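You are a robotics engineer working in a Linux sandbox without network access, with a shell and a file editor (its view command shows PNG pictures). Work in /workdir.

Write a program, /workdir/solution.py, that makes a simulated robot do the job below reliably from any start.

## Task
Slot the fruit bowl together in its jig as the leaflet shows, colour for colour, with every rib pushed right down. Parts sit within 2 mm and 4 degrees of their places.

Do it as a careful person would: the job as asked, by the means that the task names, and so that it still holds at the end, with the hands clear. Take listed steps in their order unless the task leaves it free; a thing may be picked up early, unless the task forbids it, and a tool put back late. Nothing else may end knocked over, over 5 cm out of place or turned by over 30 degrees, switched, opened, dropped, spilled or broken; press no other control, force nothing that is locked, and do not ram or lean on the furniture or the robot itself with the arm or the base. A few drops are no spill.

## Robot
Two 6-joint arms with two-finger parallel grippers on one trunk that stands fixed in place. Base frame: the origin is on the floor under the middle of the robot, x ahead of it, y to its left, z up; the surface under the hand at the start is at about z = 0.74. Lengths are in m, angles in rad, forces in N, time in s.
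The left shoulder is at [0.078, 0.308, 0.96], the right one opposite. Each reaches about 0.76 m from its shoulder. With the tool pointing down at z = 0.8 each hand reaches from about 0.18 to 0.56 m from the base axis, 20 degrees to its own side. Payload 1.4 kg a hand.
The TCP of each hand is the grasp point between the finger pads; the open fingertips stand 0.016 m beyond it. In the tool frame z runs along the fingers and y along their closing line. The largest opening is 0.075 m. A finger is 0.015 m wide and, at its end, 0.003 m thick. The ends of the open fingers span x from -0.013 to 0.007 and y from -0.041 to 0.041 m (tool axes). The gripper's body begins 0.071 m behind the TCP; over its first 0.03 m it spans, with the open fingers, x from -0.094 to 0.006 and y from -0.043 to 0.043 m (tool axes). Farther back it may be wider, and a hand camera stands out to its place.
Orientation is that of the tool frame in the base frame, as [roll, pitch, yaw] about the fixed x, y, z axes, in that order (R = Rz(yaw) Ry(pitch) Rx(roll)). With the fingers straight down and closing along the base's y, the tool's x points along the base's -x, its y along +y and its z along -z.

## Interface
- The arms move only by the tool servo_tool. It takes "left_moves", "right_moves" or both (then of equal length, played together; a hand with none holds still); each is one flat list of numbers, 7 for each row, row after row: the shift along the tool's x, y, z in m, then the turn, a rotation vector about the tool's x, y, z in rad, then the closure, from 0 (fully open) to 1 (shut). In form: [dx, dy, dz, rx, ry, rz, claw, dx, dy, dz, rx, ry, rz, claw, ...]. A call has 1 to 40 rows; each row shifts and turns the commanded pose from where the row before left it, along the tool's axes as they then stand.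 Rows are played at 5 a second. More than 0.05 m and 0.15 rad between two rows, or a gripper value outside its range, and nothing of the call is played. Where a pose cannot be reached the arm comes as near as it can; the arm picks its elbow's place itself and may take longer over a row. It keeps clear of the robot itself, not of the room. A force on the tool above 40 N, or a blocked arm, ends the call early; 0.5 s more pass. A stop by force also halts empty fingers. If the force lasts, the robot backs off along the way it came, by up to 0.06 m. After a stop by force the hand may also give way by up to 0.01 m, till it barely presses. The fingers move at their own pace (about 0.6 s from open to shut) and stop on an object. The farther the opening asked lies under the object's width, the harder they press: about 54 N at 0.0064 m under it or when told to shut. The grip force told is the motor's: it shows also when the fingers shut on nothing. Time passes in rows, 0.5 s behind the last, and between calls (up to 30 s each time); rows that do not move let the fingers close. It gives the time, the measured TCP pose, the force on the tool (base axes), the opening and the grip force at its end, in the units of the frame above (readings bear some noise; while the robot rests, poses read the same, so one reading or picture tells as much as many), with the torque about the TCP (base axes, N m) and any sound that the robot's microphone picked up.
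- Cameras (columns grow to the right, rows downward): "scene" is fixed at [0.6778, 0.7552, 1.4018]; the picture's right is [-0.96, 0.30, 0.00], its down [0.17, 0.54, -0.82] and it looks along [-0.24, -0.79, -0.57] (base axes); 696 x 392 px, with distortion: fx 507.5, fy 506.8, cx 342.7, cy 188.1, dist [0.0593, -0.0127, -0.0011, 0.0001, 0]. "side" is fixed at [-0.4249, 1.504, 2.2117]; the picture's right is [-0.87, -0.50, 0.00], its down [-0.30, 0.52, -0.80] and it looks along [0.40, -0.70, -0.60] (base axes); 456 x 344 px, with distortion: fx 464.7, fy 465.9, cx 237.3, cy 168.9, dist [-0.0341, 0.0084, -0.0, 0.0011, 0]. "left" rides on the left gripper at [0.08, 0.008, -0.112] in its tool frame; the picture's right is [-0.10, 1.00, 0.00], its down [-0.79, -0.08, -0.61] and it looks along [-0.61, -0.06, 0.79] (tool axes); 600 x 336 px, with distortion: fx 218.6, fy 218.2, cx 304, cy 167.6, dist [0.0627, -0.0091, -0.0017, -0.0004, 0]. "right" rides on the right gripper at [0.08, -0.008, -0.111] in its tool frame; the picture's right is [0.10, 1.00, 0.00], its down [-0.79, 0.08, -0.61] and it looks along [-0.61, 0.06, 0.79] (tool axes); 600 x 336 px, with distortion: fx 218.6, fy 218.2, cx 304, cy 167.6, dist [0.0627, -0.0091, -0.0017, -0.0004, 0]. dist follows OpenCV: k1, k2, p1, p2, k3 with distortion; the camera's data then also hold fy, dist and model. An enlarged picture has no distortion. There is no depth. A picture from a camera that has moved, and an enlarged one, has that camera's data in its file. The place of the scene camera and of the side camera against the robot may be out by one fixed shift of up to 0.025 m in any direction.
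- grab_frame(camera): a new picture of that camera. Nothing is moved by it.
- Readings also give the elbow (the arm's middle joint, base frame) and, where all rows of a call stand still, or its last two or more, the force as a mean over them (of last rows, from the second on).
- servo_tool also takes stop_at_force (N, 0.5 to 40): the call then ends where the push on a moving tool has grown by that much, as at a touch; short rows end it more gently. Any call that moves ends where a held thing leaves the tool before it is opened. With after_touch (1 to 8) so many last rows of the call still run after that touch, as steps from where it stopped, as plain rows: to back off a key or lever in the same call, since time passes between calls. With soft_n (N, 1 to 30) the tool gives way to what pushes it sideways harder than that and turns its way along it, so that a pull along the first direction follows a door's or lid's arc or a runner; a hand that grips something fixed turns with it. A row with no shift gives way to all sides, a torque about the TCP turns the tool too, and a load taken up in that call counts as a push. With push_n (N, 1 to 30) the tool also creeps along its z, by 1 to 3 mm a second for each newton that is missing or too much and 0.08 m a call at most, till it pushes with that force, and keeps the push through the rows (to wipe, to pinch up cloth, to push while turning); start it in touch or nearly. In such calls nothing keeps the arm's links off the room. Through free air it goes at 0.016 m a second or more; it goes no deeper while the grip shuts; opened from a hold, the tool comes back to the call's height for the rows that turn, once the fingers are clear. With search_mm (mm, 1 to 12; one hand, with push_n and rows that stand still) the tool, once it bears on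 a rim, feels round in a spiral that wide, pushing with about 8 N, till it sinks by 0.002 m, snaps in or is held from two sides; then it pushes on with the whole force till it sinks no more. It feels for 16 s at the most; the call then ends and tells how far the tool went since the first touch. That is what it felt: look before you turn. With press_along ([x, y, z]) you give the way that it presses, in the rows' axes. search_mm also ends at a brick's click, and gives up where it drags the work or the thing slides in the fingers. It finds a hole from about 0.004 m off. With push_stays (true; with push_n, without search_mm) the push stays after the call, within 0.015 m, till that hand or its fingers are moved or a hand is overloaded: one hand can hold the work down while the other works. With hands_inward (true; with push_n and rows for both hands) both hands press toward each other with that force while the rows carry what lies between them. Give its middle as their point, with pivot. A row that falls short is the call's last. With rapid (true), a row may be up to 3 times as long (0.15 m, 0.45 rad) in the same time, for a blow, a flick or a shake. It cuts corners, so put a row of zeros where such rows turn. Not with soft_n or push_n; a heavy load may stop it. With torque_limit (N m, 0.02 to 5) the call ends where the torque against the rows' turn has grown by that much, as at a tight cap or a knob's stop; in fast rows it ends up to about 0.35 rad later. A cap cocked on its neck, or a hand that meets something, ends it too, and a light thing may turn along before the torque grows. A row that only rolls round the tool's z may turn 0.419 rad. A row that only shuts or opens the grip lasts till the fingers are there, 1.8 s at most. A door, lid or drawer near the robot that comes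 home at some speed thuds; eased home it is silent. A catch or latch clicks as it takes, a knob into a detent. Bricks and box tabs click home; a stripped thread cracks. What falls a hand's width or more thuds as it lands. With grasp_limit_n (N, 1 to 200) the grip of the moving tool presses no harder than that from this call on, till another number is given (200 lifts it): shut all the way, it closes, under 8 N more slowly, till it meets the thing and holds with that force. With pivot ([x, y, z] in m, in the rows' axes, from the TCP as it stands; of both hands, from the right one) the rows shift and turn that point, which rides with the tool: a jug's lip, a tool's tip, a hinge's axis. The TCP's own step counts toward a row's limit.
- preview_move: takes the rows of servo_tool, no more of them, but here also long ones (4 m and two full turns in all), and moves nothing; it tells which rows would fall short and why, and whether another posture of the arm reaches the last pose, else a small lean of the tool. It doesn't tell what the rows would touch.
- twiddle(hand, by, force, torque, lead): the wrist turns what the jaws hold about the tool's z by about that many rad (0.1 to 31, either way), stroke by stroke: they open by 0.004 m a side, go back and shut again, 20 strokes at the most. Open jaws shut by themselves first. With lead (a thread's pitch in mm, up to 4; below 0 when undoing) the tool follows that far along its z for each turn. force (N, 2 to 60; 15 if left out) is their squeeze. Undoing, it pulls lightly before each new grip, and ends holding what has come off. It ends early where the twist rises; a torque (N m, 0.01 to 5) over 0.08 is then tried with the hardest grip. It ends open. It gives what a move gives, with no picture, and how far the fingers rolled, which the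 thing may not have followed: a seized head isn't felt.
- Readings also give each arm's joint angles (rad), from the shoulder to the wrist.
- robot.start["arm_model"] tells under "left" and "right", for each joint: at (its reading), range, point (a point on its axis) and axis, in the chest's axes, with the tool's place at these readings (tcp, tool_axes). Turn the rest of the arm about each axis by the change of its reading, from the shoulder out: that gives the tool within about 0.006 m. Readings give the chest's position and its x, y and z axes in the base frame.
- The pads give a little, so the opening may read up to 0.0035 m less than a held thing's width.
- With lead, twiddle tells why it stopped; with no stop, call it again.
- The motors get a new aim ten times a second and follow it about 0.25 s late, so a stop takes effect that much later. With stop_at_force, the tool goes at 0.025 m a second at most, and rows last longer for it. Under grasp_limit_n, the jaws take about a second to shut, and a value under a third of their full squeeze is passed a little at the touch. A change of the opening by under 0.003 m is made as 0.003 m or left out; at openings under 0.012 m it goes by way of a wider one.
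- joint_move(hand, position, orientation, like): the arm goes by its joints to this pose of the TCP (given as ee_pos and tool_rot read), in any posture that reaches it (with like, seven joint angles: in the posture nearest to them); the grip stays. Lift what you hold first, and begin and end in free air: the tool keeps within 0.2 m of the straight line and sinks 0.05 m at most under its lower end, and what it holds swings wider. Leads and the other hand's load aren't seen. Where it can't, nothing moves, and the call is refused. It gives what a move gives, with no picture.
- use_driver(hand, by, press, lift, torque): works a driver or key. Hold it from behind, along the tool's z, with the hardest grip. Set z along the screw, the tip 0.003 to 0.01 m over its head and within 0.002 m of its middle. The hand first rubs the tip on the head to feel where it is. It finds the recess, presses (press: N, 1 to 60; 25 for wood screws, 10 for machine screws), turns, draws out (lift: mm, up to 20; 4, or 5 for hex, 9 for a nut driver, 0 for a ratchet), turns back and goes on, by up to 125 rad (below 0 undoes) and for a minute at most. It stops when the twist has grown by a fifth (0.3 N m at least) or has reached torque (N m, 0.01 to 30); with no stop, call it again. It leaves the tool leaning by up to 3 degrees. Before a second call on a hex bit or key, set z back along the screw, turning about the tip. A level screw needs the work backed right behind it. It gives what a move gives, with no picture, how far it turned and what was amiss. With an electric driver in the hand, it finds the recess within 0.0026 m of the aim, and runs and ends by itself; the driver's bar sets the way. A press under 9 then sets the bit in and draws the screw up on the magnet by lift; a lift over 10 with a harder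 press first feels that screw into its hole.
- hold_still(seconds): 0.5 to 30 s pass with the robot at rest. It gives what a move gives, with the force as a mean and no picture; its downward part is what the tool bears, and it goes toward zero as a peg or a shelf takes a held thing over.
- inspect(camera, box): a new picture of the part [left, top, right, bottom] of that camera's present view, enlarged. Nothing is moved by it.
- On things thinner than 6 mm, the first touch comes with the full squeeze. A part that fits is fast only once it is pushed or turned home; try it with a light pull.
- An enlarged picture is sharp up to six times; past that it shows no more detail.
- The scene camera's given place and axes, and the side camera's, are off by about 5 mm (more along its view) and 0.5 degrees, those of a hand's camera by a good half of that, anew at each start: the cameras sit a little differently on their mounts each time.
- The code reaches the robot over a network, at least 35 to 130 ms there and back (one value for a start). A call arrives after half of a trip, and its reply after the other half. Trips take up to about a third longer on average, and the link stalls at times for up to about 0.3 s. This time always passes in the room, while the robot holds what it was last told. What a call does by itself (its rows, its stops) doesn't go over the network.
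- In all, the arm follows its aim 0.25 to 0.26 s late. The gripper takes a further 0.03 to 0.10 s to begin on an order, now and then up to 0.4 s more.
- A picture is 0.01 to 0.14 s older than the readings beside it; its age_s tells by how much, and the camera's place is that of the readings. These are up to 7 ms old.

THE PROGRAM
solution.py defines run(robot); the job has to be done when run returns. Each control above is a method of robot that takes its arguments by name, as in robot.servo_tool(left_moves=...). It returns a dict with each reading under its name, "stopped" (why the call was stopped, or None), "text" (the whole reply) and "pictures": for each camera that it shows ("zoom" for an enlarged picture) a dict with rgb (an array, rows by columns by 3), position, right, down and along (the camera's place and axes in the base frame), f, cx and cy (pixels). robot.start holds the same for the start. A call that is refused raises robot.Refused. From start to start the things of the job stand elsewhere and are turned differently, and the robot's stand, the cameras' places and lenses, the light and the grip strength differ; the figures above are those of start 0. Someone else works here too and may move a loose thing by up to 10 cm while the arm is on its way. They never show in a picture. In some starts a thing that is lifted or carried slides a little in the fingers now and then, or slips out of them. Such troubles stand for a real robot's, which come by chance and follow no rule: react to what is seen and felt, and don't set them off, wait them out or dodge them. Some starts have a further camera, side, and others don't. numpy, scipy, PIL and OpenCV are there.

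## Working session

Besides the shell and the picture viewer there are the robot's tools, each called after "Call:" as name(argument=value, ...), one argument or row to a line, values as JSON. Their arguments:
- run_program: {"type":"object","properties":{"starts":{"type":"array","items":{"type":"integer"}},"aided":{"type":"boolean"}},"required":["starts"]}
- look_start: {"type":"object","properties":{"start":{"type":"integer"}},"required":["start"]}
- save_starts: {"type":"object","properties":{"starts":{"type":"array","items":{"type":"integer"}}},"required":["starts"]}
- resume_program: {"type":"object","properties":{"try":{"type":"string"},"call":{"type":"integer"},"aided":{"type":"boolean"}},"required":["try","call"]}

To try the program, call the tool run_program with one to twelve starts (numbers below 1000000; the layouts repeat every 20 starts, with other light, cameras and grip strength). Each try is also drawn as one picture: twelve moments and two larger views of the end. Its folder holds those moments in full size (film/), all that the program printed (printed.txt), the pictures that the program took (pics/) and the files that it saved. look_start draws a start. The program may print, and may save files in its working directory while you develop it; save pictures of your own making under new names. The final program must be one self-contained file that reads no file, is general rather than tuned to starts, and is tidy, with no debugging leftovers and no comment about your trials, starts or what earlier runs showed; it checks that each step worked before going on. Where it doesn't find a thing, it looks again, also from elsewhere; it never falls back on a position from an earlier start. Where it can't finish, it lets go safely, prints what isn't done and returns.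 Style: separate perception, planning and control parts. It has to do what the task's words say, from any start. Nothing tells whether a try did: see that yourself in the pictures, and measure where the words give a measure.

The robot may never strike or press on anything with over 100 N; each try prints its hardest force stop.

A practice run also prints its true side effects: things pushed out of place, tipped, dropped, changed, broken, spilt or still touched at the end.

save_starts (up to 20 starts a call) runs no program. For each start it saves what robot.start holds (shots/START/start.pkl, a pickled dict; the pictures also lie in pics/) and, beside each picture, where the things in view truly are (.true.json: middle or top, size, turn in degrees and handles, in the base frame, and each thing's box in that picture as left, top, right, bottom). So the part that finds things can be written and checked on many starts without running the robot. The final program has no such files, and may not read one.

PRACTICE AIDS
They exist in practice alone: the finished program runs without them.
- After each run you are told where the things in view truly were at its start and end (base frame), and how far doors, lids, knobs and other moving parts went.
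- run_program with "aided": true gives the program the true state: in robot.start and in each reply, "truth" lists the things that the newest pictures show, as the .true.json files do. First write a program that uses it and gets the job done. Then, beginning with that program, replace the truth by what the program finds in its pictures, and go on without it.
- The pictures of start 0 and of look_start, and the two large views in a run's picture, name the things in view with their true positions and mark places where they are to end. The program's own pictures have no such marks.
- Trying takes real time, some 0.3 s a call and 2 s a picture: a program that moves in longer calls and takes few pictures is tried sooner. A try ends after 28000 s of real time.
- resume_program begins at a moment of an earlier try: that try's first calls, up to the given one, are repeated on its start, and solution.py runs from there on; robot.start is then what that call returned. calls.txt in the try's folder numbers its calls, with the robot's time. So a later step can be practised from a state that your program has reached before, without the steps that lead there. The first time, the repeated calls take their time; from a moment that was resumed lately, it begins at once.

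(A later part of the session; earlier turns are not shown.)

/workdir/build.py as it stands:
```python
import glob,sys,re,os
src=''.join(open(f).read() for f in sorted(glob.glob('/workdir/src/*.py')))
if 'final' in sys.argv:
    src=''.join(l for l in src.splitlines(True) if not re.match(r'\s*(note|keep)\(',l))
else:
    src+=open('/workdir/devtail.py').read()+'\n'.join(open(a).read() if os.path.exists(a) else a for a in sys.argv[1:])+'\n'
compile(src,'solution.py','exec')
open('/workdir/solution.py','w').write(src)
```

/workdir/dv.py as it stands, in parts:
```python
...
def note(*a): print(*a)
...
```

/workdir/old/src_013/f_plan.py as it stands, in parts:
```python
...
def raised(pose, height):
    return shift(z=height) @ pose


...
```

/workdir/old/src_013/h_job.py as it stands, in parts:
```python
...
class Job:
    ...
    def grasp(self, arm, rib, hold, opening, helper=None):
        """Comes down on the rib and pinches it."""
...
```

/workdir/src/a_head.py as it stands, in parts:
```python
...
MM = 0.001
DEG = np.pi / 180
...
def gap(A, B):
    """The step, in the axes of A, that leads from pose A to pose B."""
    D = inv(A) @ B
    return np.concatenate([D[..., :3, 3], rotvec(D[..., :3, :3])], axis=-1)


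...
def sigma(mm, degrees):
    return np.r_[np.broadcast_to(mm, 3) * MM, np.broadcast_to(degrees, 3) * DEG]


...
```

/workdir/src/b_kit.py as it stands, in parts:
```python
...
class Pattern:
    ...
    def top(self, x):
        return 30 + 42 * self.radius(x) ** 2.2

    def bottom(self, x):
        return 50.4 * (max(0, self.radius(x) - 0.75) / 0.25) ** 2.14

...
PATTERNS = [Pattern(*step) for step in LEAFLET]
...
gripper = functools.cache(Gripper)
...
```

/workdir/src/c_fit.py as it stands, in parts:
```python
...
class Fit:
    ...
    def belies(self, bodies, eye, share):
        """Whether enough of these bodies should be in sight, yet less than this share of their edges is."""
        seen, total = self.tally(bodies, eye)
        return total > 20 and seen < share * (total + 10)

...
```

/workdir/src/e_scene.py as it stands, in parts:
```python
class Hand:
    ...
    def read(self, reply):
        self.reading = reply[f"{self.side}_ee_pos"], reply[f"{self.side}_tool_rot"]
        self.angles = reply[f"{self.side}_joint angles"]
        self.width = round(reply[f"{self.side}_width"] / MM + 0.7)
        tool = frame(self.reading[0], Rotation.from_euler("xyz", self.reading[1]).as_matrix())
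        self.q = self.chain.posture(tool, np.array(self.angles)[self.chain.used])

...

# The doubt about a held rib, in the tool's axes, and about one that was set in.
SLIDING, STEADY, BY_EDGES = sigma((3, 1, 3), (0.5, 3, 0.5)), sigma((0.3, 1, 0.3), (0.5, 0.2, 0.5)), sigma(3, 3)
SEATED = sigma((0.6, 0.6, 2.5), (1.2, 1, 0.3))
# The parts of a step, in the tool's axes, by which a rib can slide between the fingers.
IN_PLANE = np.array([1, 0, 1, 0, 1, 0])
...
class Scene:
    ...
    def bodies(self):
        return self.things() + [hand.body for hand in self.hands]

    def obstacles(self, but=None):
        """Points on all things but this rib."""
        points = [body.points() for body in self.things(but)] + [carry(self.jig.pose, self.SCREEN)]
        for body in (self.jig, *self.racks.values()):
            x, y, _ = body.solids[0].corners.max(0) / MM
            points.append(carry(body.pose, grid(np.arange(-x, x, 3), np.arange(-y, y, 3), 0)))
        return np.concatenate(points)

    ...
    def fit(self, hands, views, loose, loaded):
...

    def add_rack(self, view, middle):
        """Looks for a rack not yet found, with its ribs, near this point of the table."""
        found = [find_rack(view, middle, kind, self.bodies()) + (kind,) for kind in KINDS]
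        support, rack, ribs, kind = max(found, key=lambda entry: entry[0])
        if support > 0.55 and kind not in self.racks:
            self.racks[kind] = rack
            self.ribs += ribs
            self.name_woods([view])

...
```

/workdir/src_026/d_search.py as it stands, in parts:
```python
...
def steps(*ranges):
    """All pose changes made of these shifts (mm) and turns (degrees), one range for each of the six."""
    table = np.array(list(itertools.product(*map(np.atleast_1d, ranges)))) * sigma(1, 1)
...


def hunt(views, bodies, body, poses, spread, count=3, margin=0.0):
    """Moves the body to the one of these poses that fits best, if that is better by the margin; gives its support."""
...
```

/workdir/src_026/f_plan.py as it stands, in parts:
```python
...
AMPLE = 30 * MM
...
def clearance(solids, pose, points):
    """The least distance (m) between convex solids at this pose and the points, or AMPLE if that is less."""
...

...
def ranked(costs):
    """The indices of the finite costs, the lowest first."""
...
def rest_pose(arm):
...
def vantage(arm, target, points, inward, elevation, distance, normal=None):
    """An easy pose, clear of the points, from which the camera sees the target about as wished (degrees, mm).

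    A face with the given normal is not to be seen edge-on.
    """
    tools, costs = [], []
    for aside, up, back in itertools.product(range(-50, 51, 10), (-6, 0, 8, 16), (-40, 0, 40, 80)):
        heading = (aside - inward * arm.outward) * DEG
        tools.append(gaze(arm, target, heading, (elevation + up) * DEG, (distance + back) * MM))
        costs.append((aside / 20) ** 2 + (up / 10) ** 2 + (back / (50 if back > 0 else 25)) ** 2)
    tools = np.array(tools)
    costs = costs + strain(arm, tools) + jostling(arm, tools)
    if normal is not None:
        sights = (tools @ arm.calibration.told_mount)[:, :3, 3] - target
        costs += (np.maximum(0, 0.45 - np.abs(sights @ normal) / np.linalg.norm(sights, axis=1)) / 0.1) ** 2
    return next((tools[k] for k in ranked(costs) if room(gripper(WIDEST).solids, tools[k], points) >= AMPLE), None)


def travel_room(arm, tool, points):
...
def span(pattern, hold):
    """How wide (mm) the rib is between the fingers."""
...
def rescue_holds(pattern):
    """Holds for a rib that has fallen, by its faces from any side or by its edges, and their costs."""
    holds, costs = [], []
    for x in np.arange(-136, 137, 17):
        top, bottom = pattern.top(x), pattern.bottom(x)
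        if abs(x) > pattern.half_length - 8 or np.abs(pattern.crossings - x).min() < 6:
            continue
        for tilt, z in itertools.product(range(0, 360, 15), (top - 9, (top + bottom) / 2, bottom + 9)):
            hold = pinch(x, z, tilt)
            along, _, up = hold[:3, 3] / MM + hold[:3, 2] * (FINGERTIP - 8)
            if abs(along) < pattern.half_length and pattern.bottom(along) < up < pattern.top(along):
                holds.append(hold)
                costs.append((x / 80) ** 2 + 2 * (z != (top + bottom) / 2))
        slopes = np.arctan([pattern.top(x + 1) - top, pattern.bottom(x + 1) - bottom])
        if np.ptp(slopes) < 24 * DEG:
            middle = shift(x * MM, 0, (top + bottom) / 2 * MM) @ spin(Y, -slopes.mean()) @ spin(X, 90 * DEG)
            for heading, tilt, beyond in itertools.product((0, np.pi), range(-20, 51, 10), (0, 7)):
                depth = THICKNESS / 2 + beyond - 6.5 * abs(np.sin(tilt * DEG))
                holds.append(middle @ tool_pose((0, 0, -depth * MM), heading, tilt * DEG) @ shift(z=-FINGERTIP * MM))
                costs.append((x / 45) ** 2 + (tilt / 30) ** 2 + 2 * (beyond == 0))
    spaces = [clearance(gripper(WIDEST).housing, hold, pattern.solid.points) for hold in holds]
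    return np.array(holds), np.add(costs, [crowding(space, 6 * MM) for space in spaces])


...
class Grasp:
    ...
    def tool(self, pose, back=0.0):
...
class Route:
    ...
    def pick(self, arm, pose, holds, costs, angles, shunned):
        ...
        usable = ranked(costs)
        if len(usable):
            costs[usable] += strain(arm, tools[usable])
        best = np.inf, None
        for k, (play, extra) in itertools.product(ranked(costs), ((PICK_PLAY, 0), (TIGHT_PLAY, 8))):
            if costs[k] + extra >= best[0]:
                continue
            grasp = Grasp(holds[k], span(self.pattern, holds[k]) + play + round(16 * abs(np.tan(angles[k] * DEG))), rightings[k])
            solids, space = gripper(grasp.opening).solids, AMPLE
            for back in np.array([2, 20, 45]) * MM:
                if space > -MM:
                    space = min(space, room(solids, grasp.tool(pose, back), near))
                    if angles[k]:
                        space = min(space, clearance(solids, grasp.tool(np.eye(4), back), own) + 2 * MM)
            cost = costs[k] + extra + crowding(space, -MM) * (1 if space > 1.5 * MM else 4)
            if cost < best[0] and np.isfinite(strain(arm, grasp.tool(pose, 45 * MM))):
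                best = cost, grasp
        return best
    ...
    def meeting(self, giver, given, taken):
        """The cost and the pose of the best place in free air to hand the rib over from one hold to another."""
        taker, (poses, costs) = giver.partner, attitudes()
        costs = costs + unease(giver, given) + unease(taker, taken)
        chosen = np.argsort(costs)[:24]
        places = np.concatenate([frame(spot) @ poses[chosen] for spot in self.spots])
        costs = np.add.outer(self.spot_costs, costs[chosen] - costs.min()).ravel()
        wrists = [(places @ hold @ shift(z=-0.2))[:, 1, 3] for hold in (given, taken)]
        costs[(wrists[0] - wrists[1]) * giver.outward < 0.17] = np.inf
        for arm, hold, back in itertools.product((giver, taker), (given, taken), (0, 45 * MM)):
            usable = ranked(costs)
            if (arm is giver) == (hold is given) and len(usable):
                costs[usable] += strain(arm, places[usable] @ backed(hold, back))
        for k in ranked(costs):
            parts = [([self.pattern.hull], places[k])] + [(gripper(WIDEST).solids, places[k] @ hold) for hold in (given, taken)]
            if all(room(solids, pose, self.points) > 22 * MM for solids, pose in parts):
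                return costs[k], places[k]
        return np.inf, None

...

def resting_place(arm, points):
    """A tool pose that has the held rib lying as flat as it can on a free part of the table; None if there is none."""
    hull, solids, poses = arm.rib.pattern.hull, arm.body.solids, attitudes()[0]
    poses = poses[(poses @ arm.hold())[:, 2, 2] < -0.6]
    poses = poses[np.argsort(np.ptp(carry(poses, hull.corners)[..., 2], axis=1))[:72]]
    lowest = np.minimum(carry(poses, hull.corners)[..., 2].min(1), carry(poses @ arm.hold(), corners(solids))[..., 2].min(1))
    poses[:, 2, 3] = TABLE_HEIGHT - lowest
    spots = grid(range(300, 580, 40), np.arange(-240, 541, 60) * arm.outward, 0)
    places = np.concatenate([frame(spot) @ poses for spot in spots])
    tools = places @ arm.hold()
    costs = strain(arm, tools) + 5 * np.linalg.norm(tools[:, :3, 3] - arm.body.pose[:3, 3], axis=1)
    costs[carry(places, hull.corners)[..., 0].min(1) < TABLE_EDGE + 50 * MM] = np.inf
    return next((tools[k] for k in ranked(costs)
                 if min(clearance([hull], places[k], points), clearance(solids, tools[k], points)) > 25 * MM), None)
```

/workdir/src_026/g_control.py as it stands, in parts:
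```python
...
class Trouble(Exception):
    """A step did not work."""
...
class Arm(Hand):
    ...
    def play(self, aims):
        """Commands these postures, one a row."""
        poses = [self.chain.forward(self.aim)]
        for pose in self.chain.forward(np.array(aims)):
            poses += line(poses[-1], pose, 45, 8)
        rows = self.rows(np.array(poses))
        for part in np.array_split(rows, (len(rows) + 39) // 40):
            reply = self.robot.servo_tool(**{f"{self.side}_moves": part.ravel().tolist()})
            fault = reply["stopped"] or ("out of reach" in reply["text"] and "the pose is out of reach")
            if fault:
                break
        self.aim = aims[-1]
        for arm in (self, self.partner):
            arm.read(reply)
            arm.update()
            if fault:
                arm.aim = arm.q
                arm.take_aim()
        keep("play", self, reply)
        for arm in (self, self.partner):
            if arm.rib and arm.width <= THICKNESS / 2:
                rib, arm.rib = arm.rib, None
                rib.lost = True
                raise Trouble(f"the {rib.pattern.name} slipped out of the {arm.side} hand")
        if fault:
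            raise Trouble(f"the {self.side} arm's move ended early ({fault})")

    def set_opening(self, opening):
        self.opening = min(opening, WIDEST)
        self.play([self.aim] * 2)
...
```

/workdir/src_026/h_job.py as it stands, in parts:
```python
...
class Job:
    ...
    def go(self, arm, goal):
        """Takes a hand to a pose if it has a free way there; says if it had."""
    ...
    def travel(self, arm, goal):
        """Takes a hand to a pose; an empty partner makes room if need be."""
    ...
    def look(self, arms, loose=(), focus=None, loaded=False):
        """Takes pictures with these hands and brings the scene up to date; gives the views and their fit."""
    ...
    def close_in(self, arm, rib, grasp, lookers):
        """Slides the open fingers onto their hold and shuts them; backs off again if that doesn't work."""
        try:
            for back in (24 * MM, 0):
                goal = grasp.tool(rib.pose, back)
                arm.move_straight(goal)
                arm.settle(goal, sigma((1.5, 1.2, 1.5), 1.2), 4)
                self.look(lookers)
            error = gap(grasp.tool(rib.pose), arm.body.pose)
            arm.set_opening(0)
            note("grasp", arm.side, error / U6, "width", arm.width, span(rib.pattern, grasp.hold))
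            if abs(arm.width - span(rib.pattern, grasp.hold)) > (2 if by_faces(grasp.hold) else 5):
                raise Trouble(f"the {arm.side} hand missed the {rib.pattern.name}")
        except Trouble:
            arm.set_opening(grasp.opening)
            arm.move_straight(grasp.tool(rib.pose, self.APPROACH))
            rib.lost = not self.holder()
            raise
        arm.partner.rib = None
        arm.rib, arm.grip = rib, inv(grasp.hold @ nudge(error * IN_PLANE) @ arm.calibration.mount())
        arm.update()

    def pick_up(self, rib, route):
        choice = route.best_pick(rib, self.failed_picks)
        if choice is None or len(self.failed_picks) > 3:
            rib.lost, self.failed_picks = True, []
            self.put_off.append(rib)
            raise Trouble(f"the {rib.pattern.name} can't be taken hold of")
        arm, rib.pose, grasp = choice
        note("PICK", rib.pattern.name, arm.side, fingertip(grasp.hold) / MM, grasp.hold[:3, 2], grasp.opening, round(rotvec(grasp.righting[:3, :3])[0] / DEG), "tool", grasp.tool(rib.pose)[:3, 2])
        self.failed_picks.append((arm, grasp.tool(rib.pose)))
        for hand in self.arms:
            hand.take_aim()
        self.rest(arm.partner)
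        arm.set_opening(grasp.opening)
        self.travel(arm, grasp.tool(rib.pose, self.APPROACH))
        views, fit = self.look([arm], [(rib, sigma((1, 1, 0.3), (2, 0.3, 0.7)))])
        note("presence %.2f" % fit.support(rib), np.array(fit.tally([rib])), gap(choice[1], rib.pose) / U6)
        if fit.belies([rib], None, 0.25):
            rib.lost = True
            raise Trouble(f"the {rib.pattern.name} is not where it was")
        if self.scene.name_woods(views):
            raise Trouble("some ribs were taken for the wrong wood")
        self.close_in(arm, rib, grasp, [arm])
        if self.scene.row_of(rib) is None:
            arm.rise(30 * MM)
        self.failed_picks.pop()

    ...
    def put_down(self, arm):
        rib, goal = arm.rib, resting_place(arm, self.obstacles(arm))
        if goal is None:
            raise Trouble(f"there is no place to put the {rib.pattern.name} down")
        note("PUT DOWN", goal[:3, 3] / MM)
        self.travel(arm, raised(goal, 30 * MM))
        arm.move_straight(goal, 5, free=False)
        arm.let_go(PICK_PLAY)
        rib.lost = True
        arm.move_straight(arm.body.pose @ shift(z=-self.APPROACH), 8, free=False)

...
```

```bash
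cd /workdir && cat > /tmp/sub.py <<'E'
def sub(f,a,b):
    f='/workdir/src/'+f
    s=open(f).read();assert s.count(a)==1,(f,a,s.count(a));open(f,'w').write(s.replace(a,b))
E
python3 - <<'E'
exec(open('/tmp/sub.py').read())
sub('e_scene.py',"""# The doubt about a held rib, in the tool's axes, and about one that was set in.
""","""# The doubt about a held rib, in the tool's axes, about one that is to be picked up and about one that was set in.
""")
sub('e_scene.py',"SEATED = sigma((0.6, 0.6, 2.5), (1.2, 1, 0.3))\n","WAITING, SEATED = sigma((1, 1, 0.3), (2, 0.3, 0.7)), sigma((0.6, 0.6, 2.5), (1.2, 1, 0.3))\n")
sub('e_scene.py',"""    def add_rack(self""","""    def confirm(self, rib, views, fit):
        \"\"\"Whether the views show a loose rib about where it is thought to be; one that has come to lean is followed.\"\"\"
        if not fit.belies([rib], None, 0.5):
            return True
        leans = rib.pose @ steps(0, (-1, 0, 1), 0, range(-12, 13, 2), 0, (-1, 0, 1))
        return hunt(views, self.bodies(), rib, leans, WAITING, margin=0.08) > 0.25

    def add_rack(self""")
sub('h_job.py',"self.look([arm], [(rib, sigma((1, 1, 0.3), (2, 0.3, 0.7)))])","self.look([arm], [(rib, WAITING)])")
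sub('h_job.py',"        if fit.belies([rib], None, 0.25):\n","        if not self.scene.confirm(rib, views, fit):\n")
sub('h_job.py',"""                self.look(lookers)
            error = gap(grasp.tool(rib.pose), arm.body.pose)
""","""                self.look(lookers)
                error = gap(grasp.tool(rib.pose, back), arm.body.pose)
                if np.linalg.norm(error[:3]) > 10 * MM:
                    raise Trouble(f"the {arm.side} hand can't get at the {rib.pattern.name}")
""")
sub('h_job.py',"""        rib, goal = arm.rib, resting_place(arm, self.obstacles(arm))
        if goal is None:
            raise Trouble(f"there is no place to put the {rib.pattern.name} down")
        note("PUT DOWN", goal[:3, 3] / MM)
        self.travel(arm, raised(goal, 30 * MM))
""","""        rib = arm.rib
        self.go(arm.partner, rest_pose(arm.partner))
        places = itertools.islice(resting_places(arm, self.obstacles(arm)), 0, 120, 10)
        goal = next((place for place in places if self.go(arm, raised(place, 30 * MM))), None)
        if goal is None:
            raise Trouble(f"there is no place to put the {rib.pattern.name} down")
        note("PUT DOWN", goal[:3, 3] / MM)
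""")
sub('f_plan.py','''def resting_place(arm, points):
    """A tool pose that has the held rib lying as flat as it can on a free part of the table; None if there is none."""''','''def resting_places(arm, points):
    """Gives tool poses that have the held rib lying as flat as it can on a free part of the table, the best first."""''')
sub('f_plan.py','''    return next((tools[k] for k in ranked(costs)
                 if min(clearance([hull], places[k], points), clearance(solids, tools[k], points)) > 25 * MM), None)
''','''    for k in ranked(costs):
        if all(clearance(parts, raised(pose, height * MM), points) > 25 * MM
               for height in (0, 40, 80) for parts, pose in (([hull], places[k]), (solids, tools[k]))):
            yield tools[k]
''')
sub('f_plan.py','''            solids, space = gripper(grasp.opening).solids, AMPLE
''','''            # Nothing else may stand between the fingers.
            solids, space = gripper(grasp.opening).solids, AMPLE
            if clearance(gripper(span(self.pattern, holds[k]) + 2).fingers, grasp.tool(pose), near) < -2 * MM:
                continue
''')
sub('f_plan.py',"if np.ptp(slopes) < 24 * DEG:","if np.ptp(slopes) < 18 * DEG:")
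E
python3 - <<'E'
exec(open('/workdir/dv.py').read())
for p in PATTERNS:
    print(p.name,[(x,round(np.ptp(np.arctan([p.top(x+1)-p.top(x),p.bottom(x+1)-p.bottom(x)]))/DEG)) for x in np.arange(0,137,17) if x<p.half_length-8 and np.abs(p.crossings-x).min()>=6])
E
cat dropsim.py | head -50; cat exp/resc.py
```

```text
long walnut rib [(np.int64(17), 2), (np.int64(51), 11), (np.int64(85), 20), (np.int64(119), 20)]
long padauk rib [(np.int64(17), 1), (np.int64(51), 9), (np.int64(85), 19), (np.int64(119), 27)]
long maple rib [(np.int64(17), 1), (np.int64(51), 7), (np.int64(85), 6)]
short walnut rib [(np.int64(0), 0), (np.int64(34), 9), (np.int64(68), 20), (np.int64(102), 11)]
short padauk rib [(np.int64(0), 0), (np.int64(34), 8), (np.int64(68), 20), (np.int64(102), 14)]
short oak rib [(np.int64(0), 0), (np.int64(34), 6), (np.int64(68), 18), (np.int64(102), 26)]
short maple rib [(np.int64(0), 0), (np.int64(34), 4), (np.int64(68), 6)]
# offline: my own rough rigid-body drop model, to get plausible landing poses for testing the planner
import sys;sys.path.insert(0,'/workdir')
from dv import *
import dv
dv.note=lambda *a:None
from scipy.ndimage import distance_transform_edt as edt, map_coordinates
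def stage(run,k):
    st,log=run_log(run);c=[e['call'] for e in log if e['tag']=='mark'][0]
    S,_,_=scene_at(run,c,'mark');n=0
    for p in PATTERNS:
        for seat in p.seats():
            seat=S.jig.pose@seat;rib=next(r for r in S.ribs if r.pattern is p and r not in S.seats)
            if n==k: return S,rib,seat
            rib.pose=seat;S.seats[rib]=seat;n+=1
def inside(solid,P):
    n=len(solid.corners)//2;c=solid.corners
    o=c[0];ny=c[n]-c[0];t=np.linalg.norm(ny);ny=ny/t
    xy=c[:n][:,[0,2]];lo=xy.min(0)-.001;im=np.zeros(((xy.max(0)-lo)/.00025+4).astype(int)[::-1],np.uint8)
    cv2.fillPoly(im,[((xy-lo)/.00025).round().astype(np.int32)],1)
    d=(P-o)@ny;ok=(d>=0)&(d<=t);ij=((P[:,[0,2]]-lo)/.00025).round().astype(int)
    ok&=(ij>=0).all(1)&(ij<im.shape[::-1]).all(1);r=np.zeros(len(P),bool);r[ok]=im[ij[ok,1],ij[ok,0]]>0;return r
H=.001
def field(S,rib):
    ax=[np.arange(-.26,.22,H),np.arange(-.46,.46,H),np.arange(-.0125,.1,H)];occ=np.zeros([len(a) for a in ax],bool);occ[:,:,ax[2]<-.008]=True
    for b in S.things(rib):
        T=inv(S.jig.pose)@b.pose
        for s in b.solids:
            c=carry(T,s.corners);sl=tuple(slice(*np.searchsorted(a,[l,h])) for a,l,h in zip(ax,c.min(0),c.max(0)))
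            G=np.stack(np.meshgrid(*[a[x] for a,x in zip(ax,sl)],indexing='ij'),-1)
            occ[sl]|=inside(s,carry(inv(T),G.reshape(-1,3))).reshape(G.shape[:3])
    return np.array([a[0] for a in ax]),np.where(occ,0.5-edt(occ),0.5).astype(np.float32)*H
def drop(lo,F,p,T,v,rng):
    G=grid(np.arange(-140,141,4),[0],np.arange(1,75,4));G=G[inside(p.solid,G)];com=G.mean(0);m=.025
    I=m*(np.eye(3)*((G-com)**2).sum(1).mean()-np.cov((G-com).T)+np.diag([3e-6,0,3e-6]));Ii=inv(I)
    P=np.r_[G+Y*.003,G-Y*.003,p.solid.points[::2]]-com;P=P*(1,.8,1)
    R=T[:3,:3].copy();x=carry(T,com);w=rng.normal(0,1.5,3)*(2,1,.3);dt=4e-4;sh=np.array(F.shape)-2;still=0
    for it in range(3500):
        r=P@R.T;g=(r+x-lo)/H;i=np.clip(g.round().astype(int),1,sh);near=F[i[:,0],i[:,1],i[:,2]]<0
        f=np.array([0,0,-9.81*m]);tq=np.zeros(3)
        if near.any():
            k=np.flatnonzero(near);k=k[::len(k)//40+1];g=np.clip(g[k],1,sh);r=r[k]
            E=np.r_[np.zeros((1,3)),np.eye(3),-np.eye(3)]*.7
            d=map_coordinates(F,(g[None]+E[:,None]).reshape(-1,3).T,order=1).reshape(7,-1);n=(d[1:4]-d[4:]).T;n/=np.linalg.norm(n,axis=1)[:,None]+1e-12
            u=v+np.cross(w,r);un=(u*n).sum(1);N=np.maximum(0,(-d[0]*4000-un*7)*(d[0]<0))/max(1,len(k)/2)
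            ut=u-un[:,None]*n;fc=n*N[:,None]-ut*np.minimum(.45*N/(np.linalg.norm(ut,axis=1)+1e-6),6/len(k))[:,None]
            f+=fc.sum(0);tq+=np.cross(r,fc).sum(0)
        v=v+f/m*dt;w=(w+R@Ii@R.T@tq*dt)*.999;x=x+v*dt;R=turn(w*dt)@R
        still=still+1 if np.linalg.norm(v)<.02 and np.linalg.norm(w)<.5 else 0
        if still>250: break
    return frame(x-R@com,R)
import sys;sys.path.insert(0,'/workdir')
from dropsim import *
run=sys.argv[2] if len(sys.argv)>2 else '015_start103';full=len(sys.argv)>3
D=pickle.load(open(f'/workdir/drops{sys.argv[1]}.pkl','rb'));last=None;bad=0;t=time.time();kinds=dict(std=0,face=0,edge=0)
for n,(k,s,E) in enumerate(D):
    if k!=last: S,rib,seat=stage(run,k);R=Route(S.hands,rib.pattern,seat,S.jig,S.obstacles(rib));last=k
    rib.pose=S.jig.pose@E;ch=R.best_pick(rib,[])
    tag=f'{n} {k} {(E[:3,3]/MM).round()} {Rotation.from_matrix(E[:3,:3]).as_euler("xyz",degrees=True).round()}'
    if not ch: print('NO PICK',tag,flush=True);bad+=1;continue
    arm,pose,g=ch;hold=g.hold;kind='std' if (np.abs(R.holds-hold).sum((1,2))<1e-9).any() else 'face' if by_faces(hold) else 'edge';kk=kind+('R' if g.righting[1,1]<.999 else '');kinds[kk]=kinds.get(kk,0)+1
    if full and kind!='std':
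        h=hold;a=arm;chain=[]
        for _ in range(4):
            st=R.next_step(a,h);chain.append(st[0] and st[0][0])
            if not st[0] or st[0]=='set in': break
            a,h=a.partner,st[2]
        if chain[-1]!='s': print('NO ROUTE',tag,kind,arm.side,(fingertip(hold)/MM).round(),hold[:3,2].round(1),chain,flush=True)
print('bad',bad,'of',len(D),kinds,round(time.time()-t))
```

```bash
cd /workdir && python3 - <<'E'
exec(open('/tmp/sub.py').read())
sub('f_plan.py',"if np.ptp(slopes) < 18 * DEG:","if np.ptp(slopes) < 24 * DEG:")
E
ls runs | tr '\n' ' ' | cut -c1-1500; (timeout 550 python3 exp/resc.py 0 023_start140 2>&1 | tail -30) & (timeout 550 python3 exp/resc.py 1 023_start140 2>&1 | tail -30); wait
```

```text
002_start5 003_start0 004_start0 005_start0 005_start22 005_start23 006_start16 007_start0 008_start0 009_start0 010_start0 011_start0 012_start0 013_start21 013_start26 013_start34 013_start38 014_start41 015_start102 015_start103 015_start104 015_start106 015_start107 015_start109 015_start111 015_start112 015_start113 015_start114 015_start115 015_start117 016_start117 017_start117 018_start117 019_start120 019_start126 020_start120 020_start121 020_start126 020_start127 020_start131 020_start133 021_start120 021_start121 021_start122 021_start123 021_start124 021_start125 021_start126 021_start127 021_start128 021_start129 021_start131 021_start133 022_start121 022_start124 022_start126 022_start133 023_start140 023_start141 023_start142 023_start143 023_start144 023_start145 023_start146 023_start147 023_start148 023_start149 023_start151 023_start153 024_start140 025_start160 025_start161 025_start162 025_start163 025_start165 025_start166 025_start171 025_start172 025_start173 025_start174 025_start175 025_start177 026_start180 026_start181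 026_start182 026_start183 026_start184 026_start185 026_start186 026_start187 026_start188 026_start189 026_start191 026_start193 
NO PICK 1 0 [  1. 306.  23.] [114.  -0.   1.]
bad 1 of 72 {'std': 8, 'face': 0, 'edge': 21, 'stdR': 33, 'faceR': 9} 181
bad 0 of 72 {'std': 18, 'face': 0, 'edge': 24, 'stdR': 29, 'faceR': 1} 182
```

```bash
cd /workdir && python3 build.py
```

```text
(no output)
```

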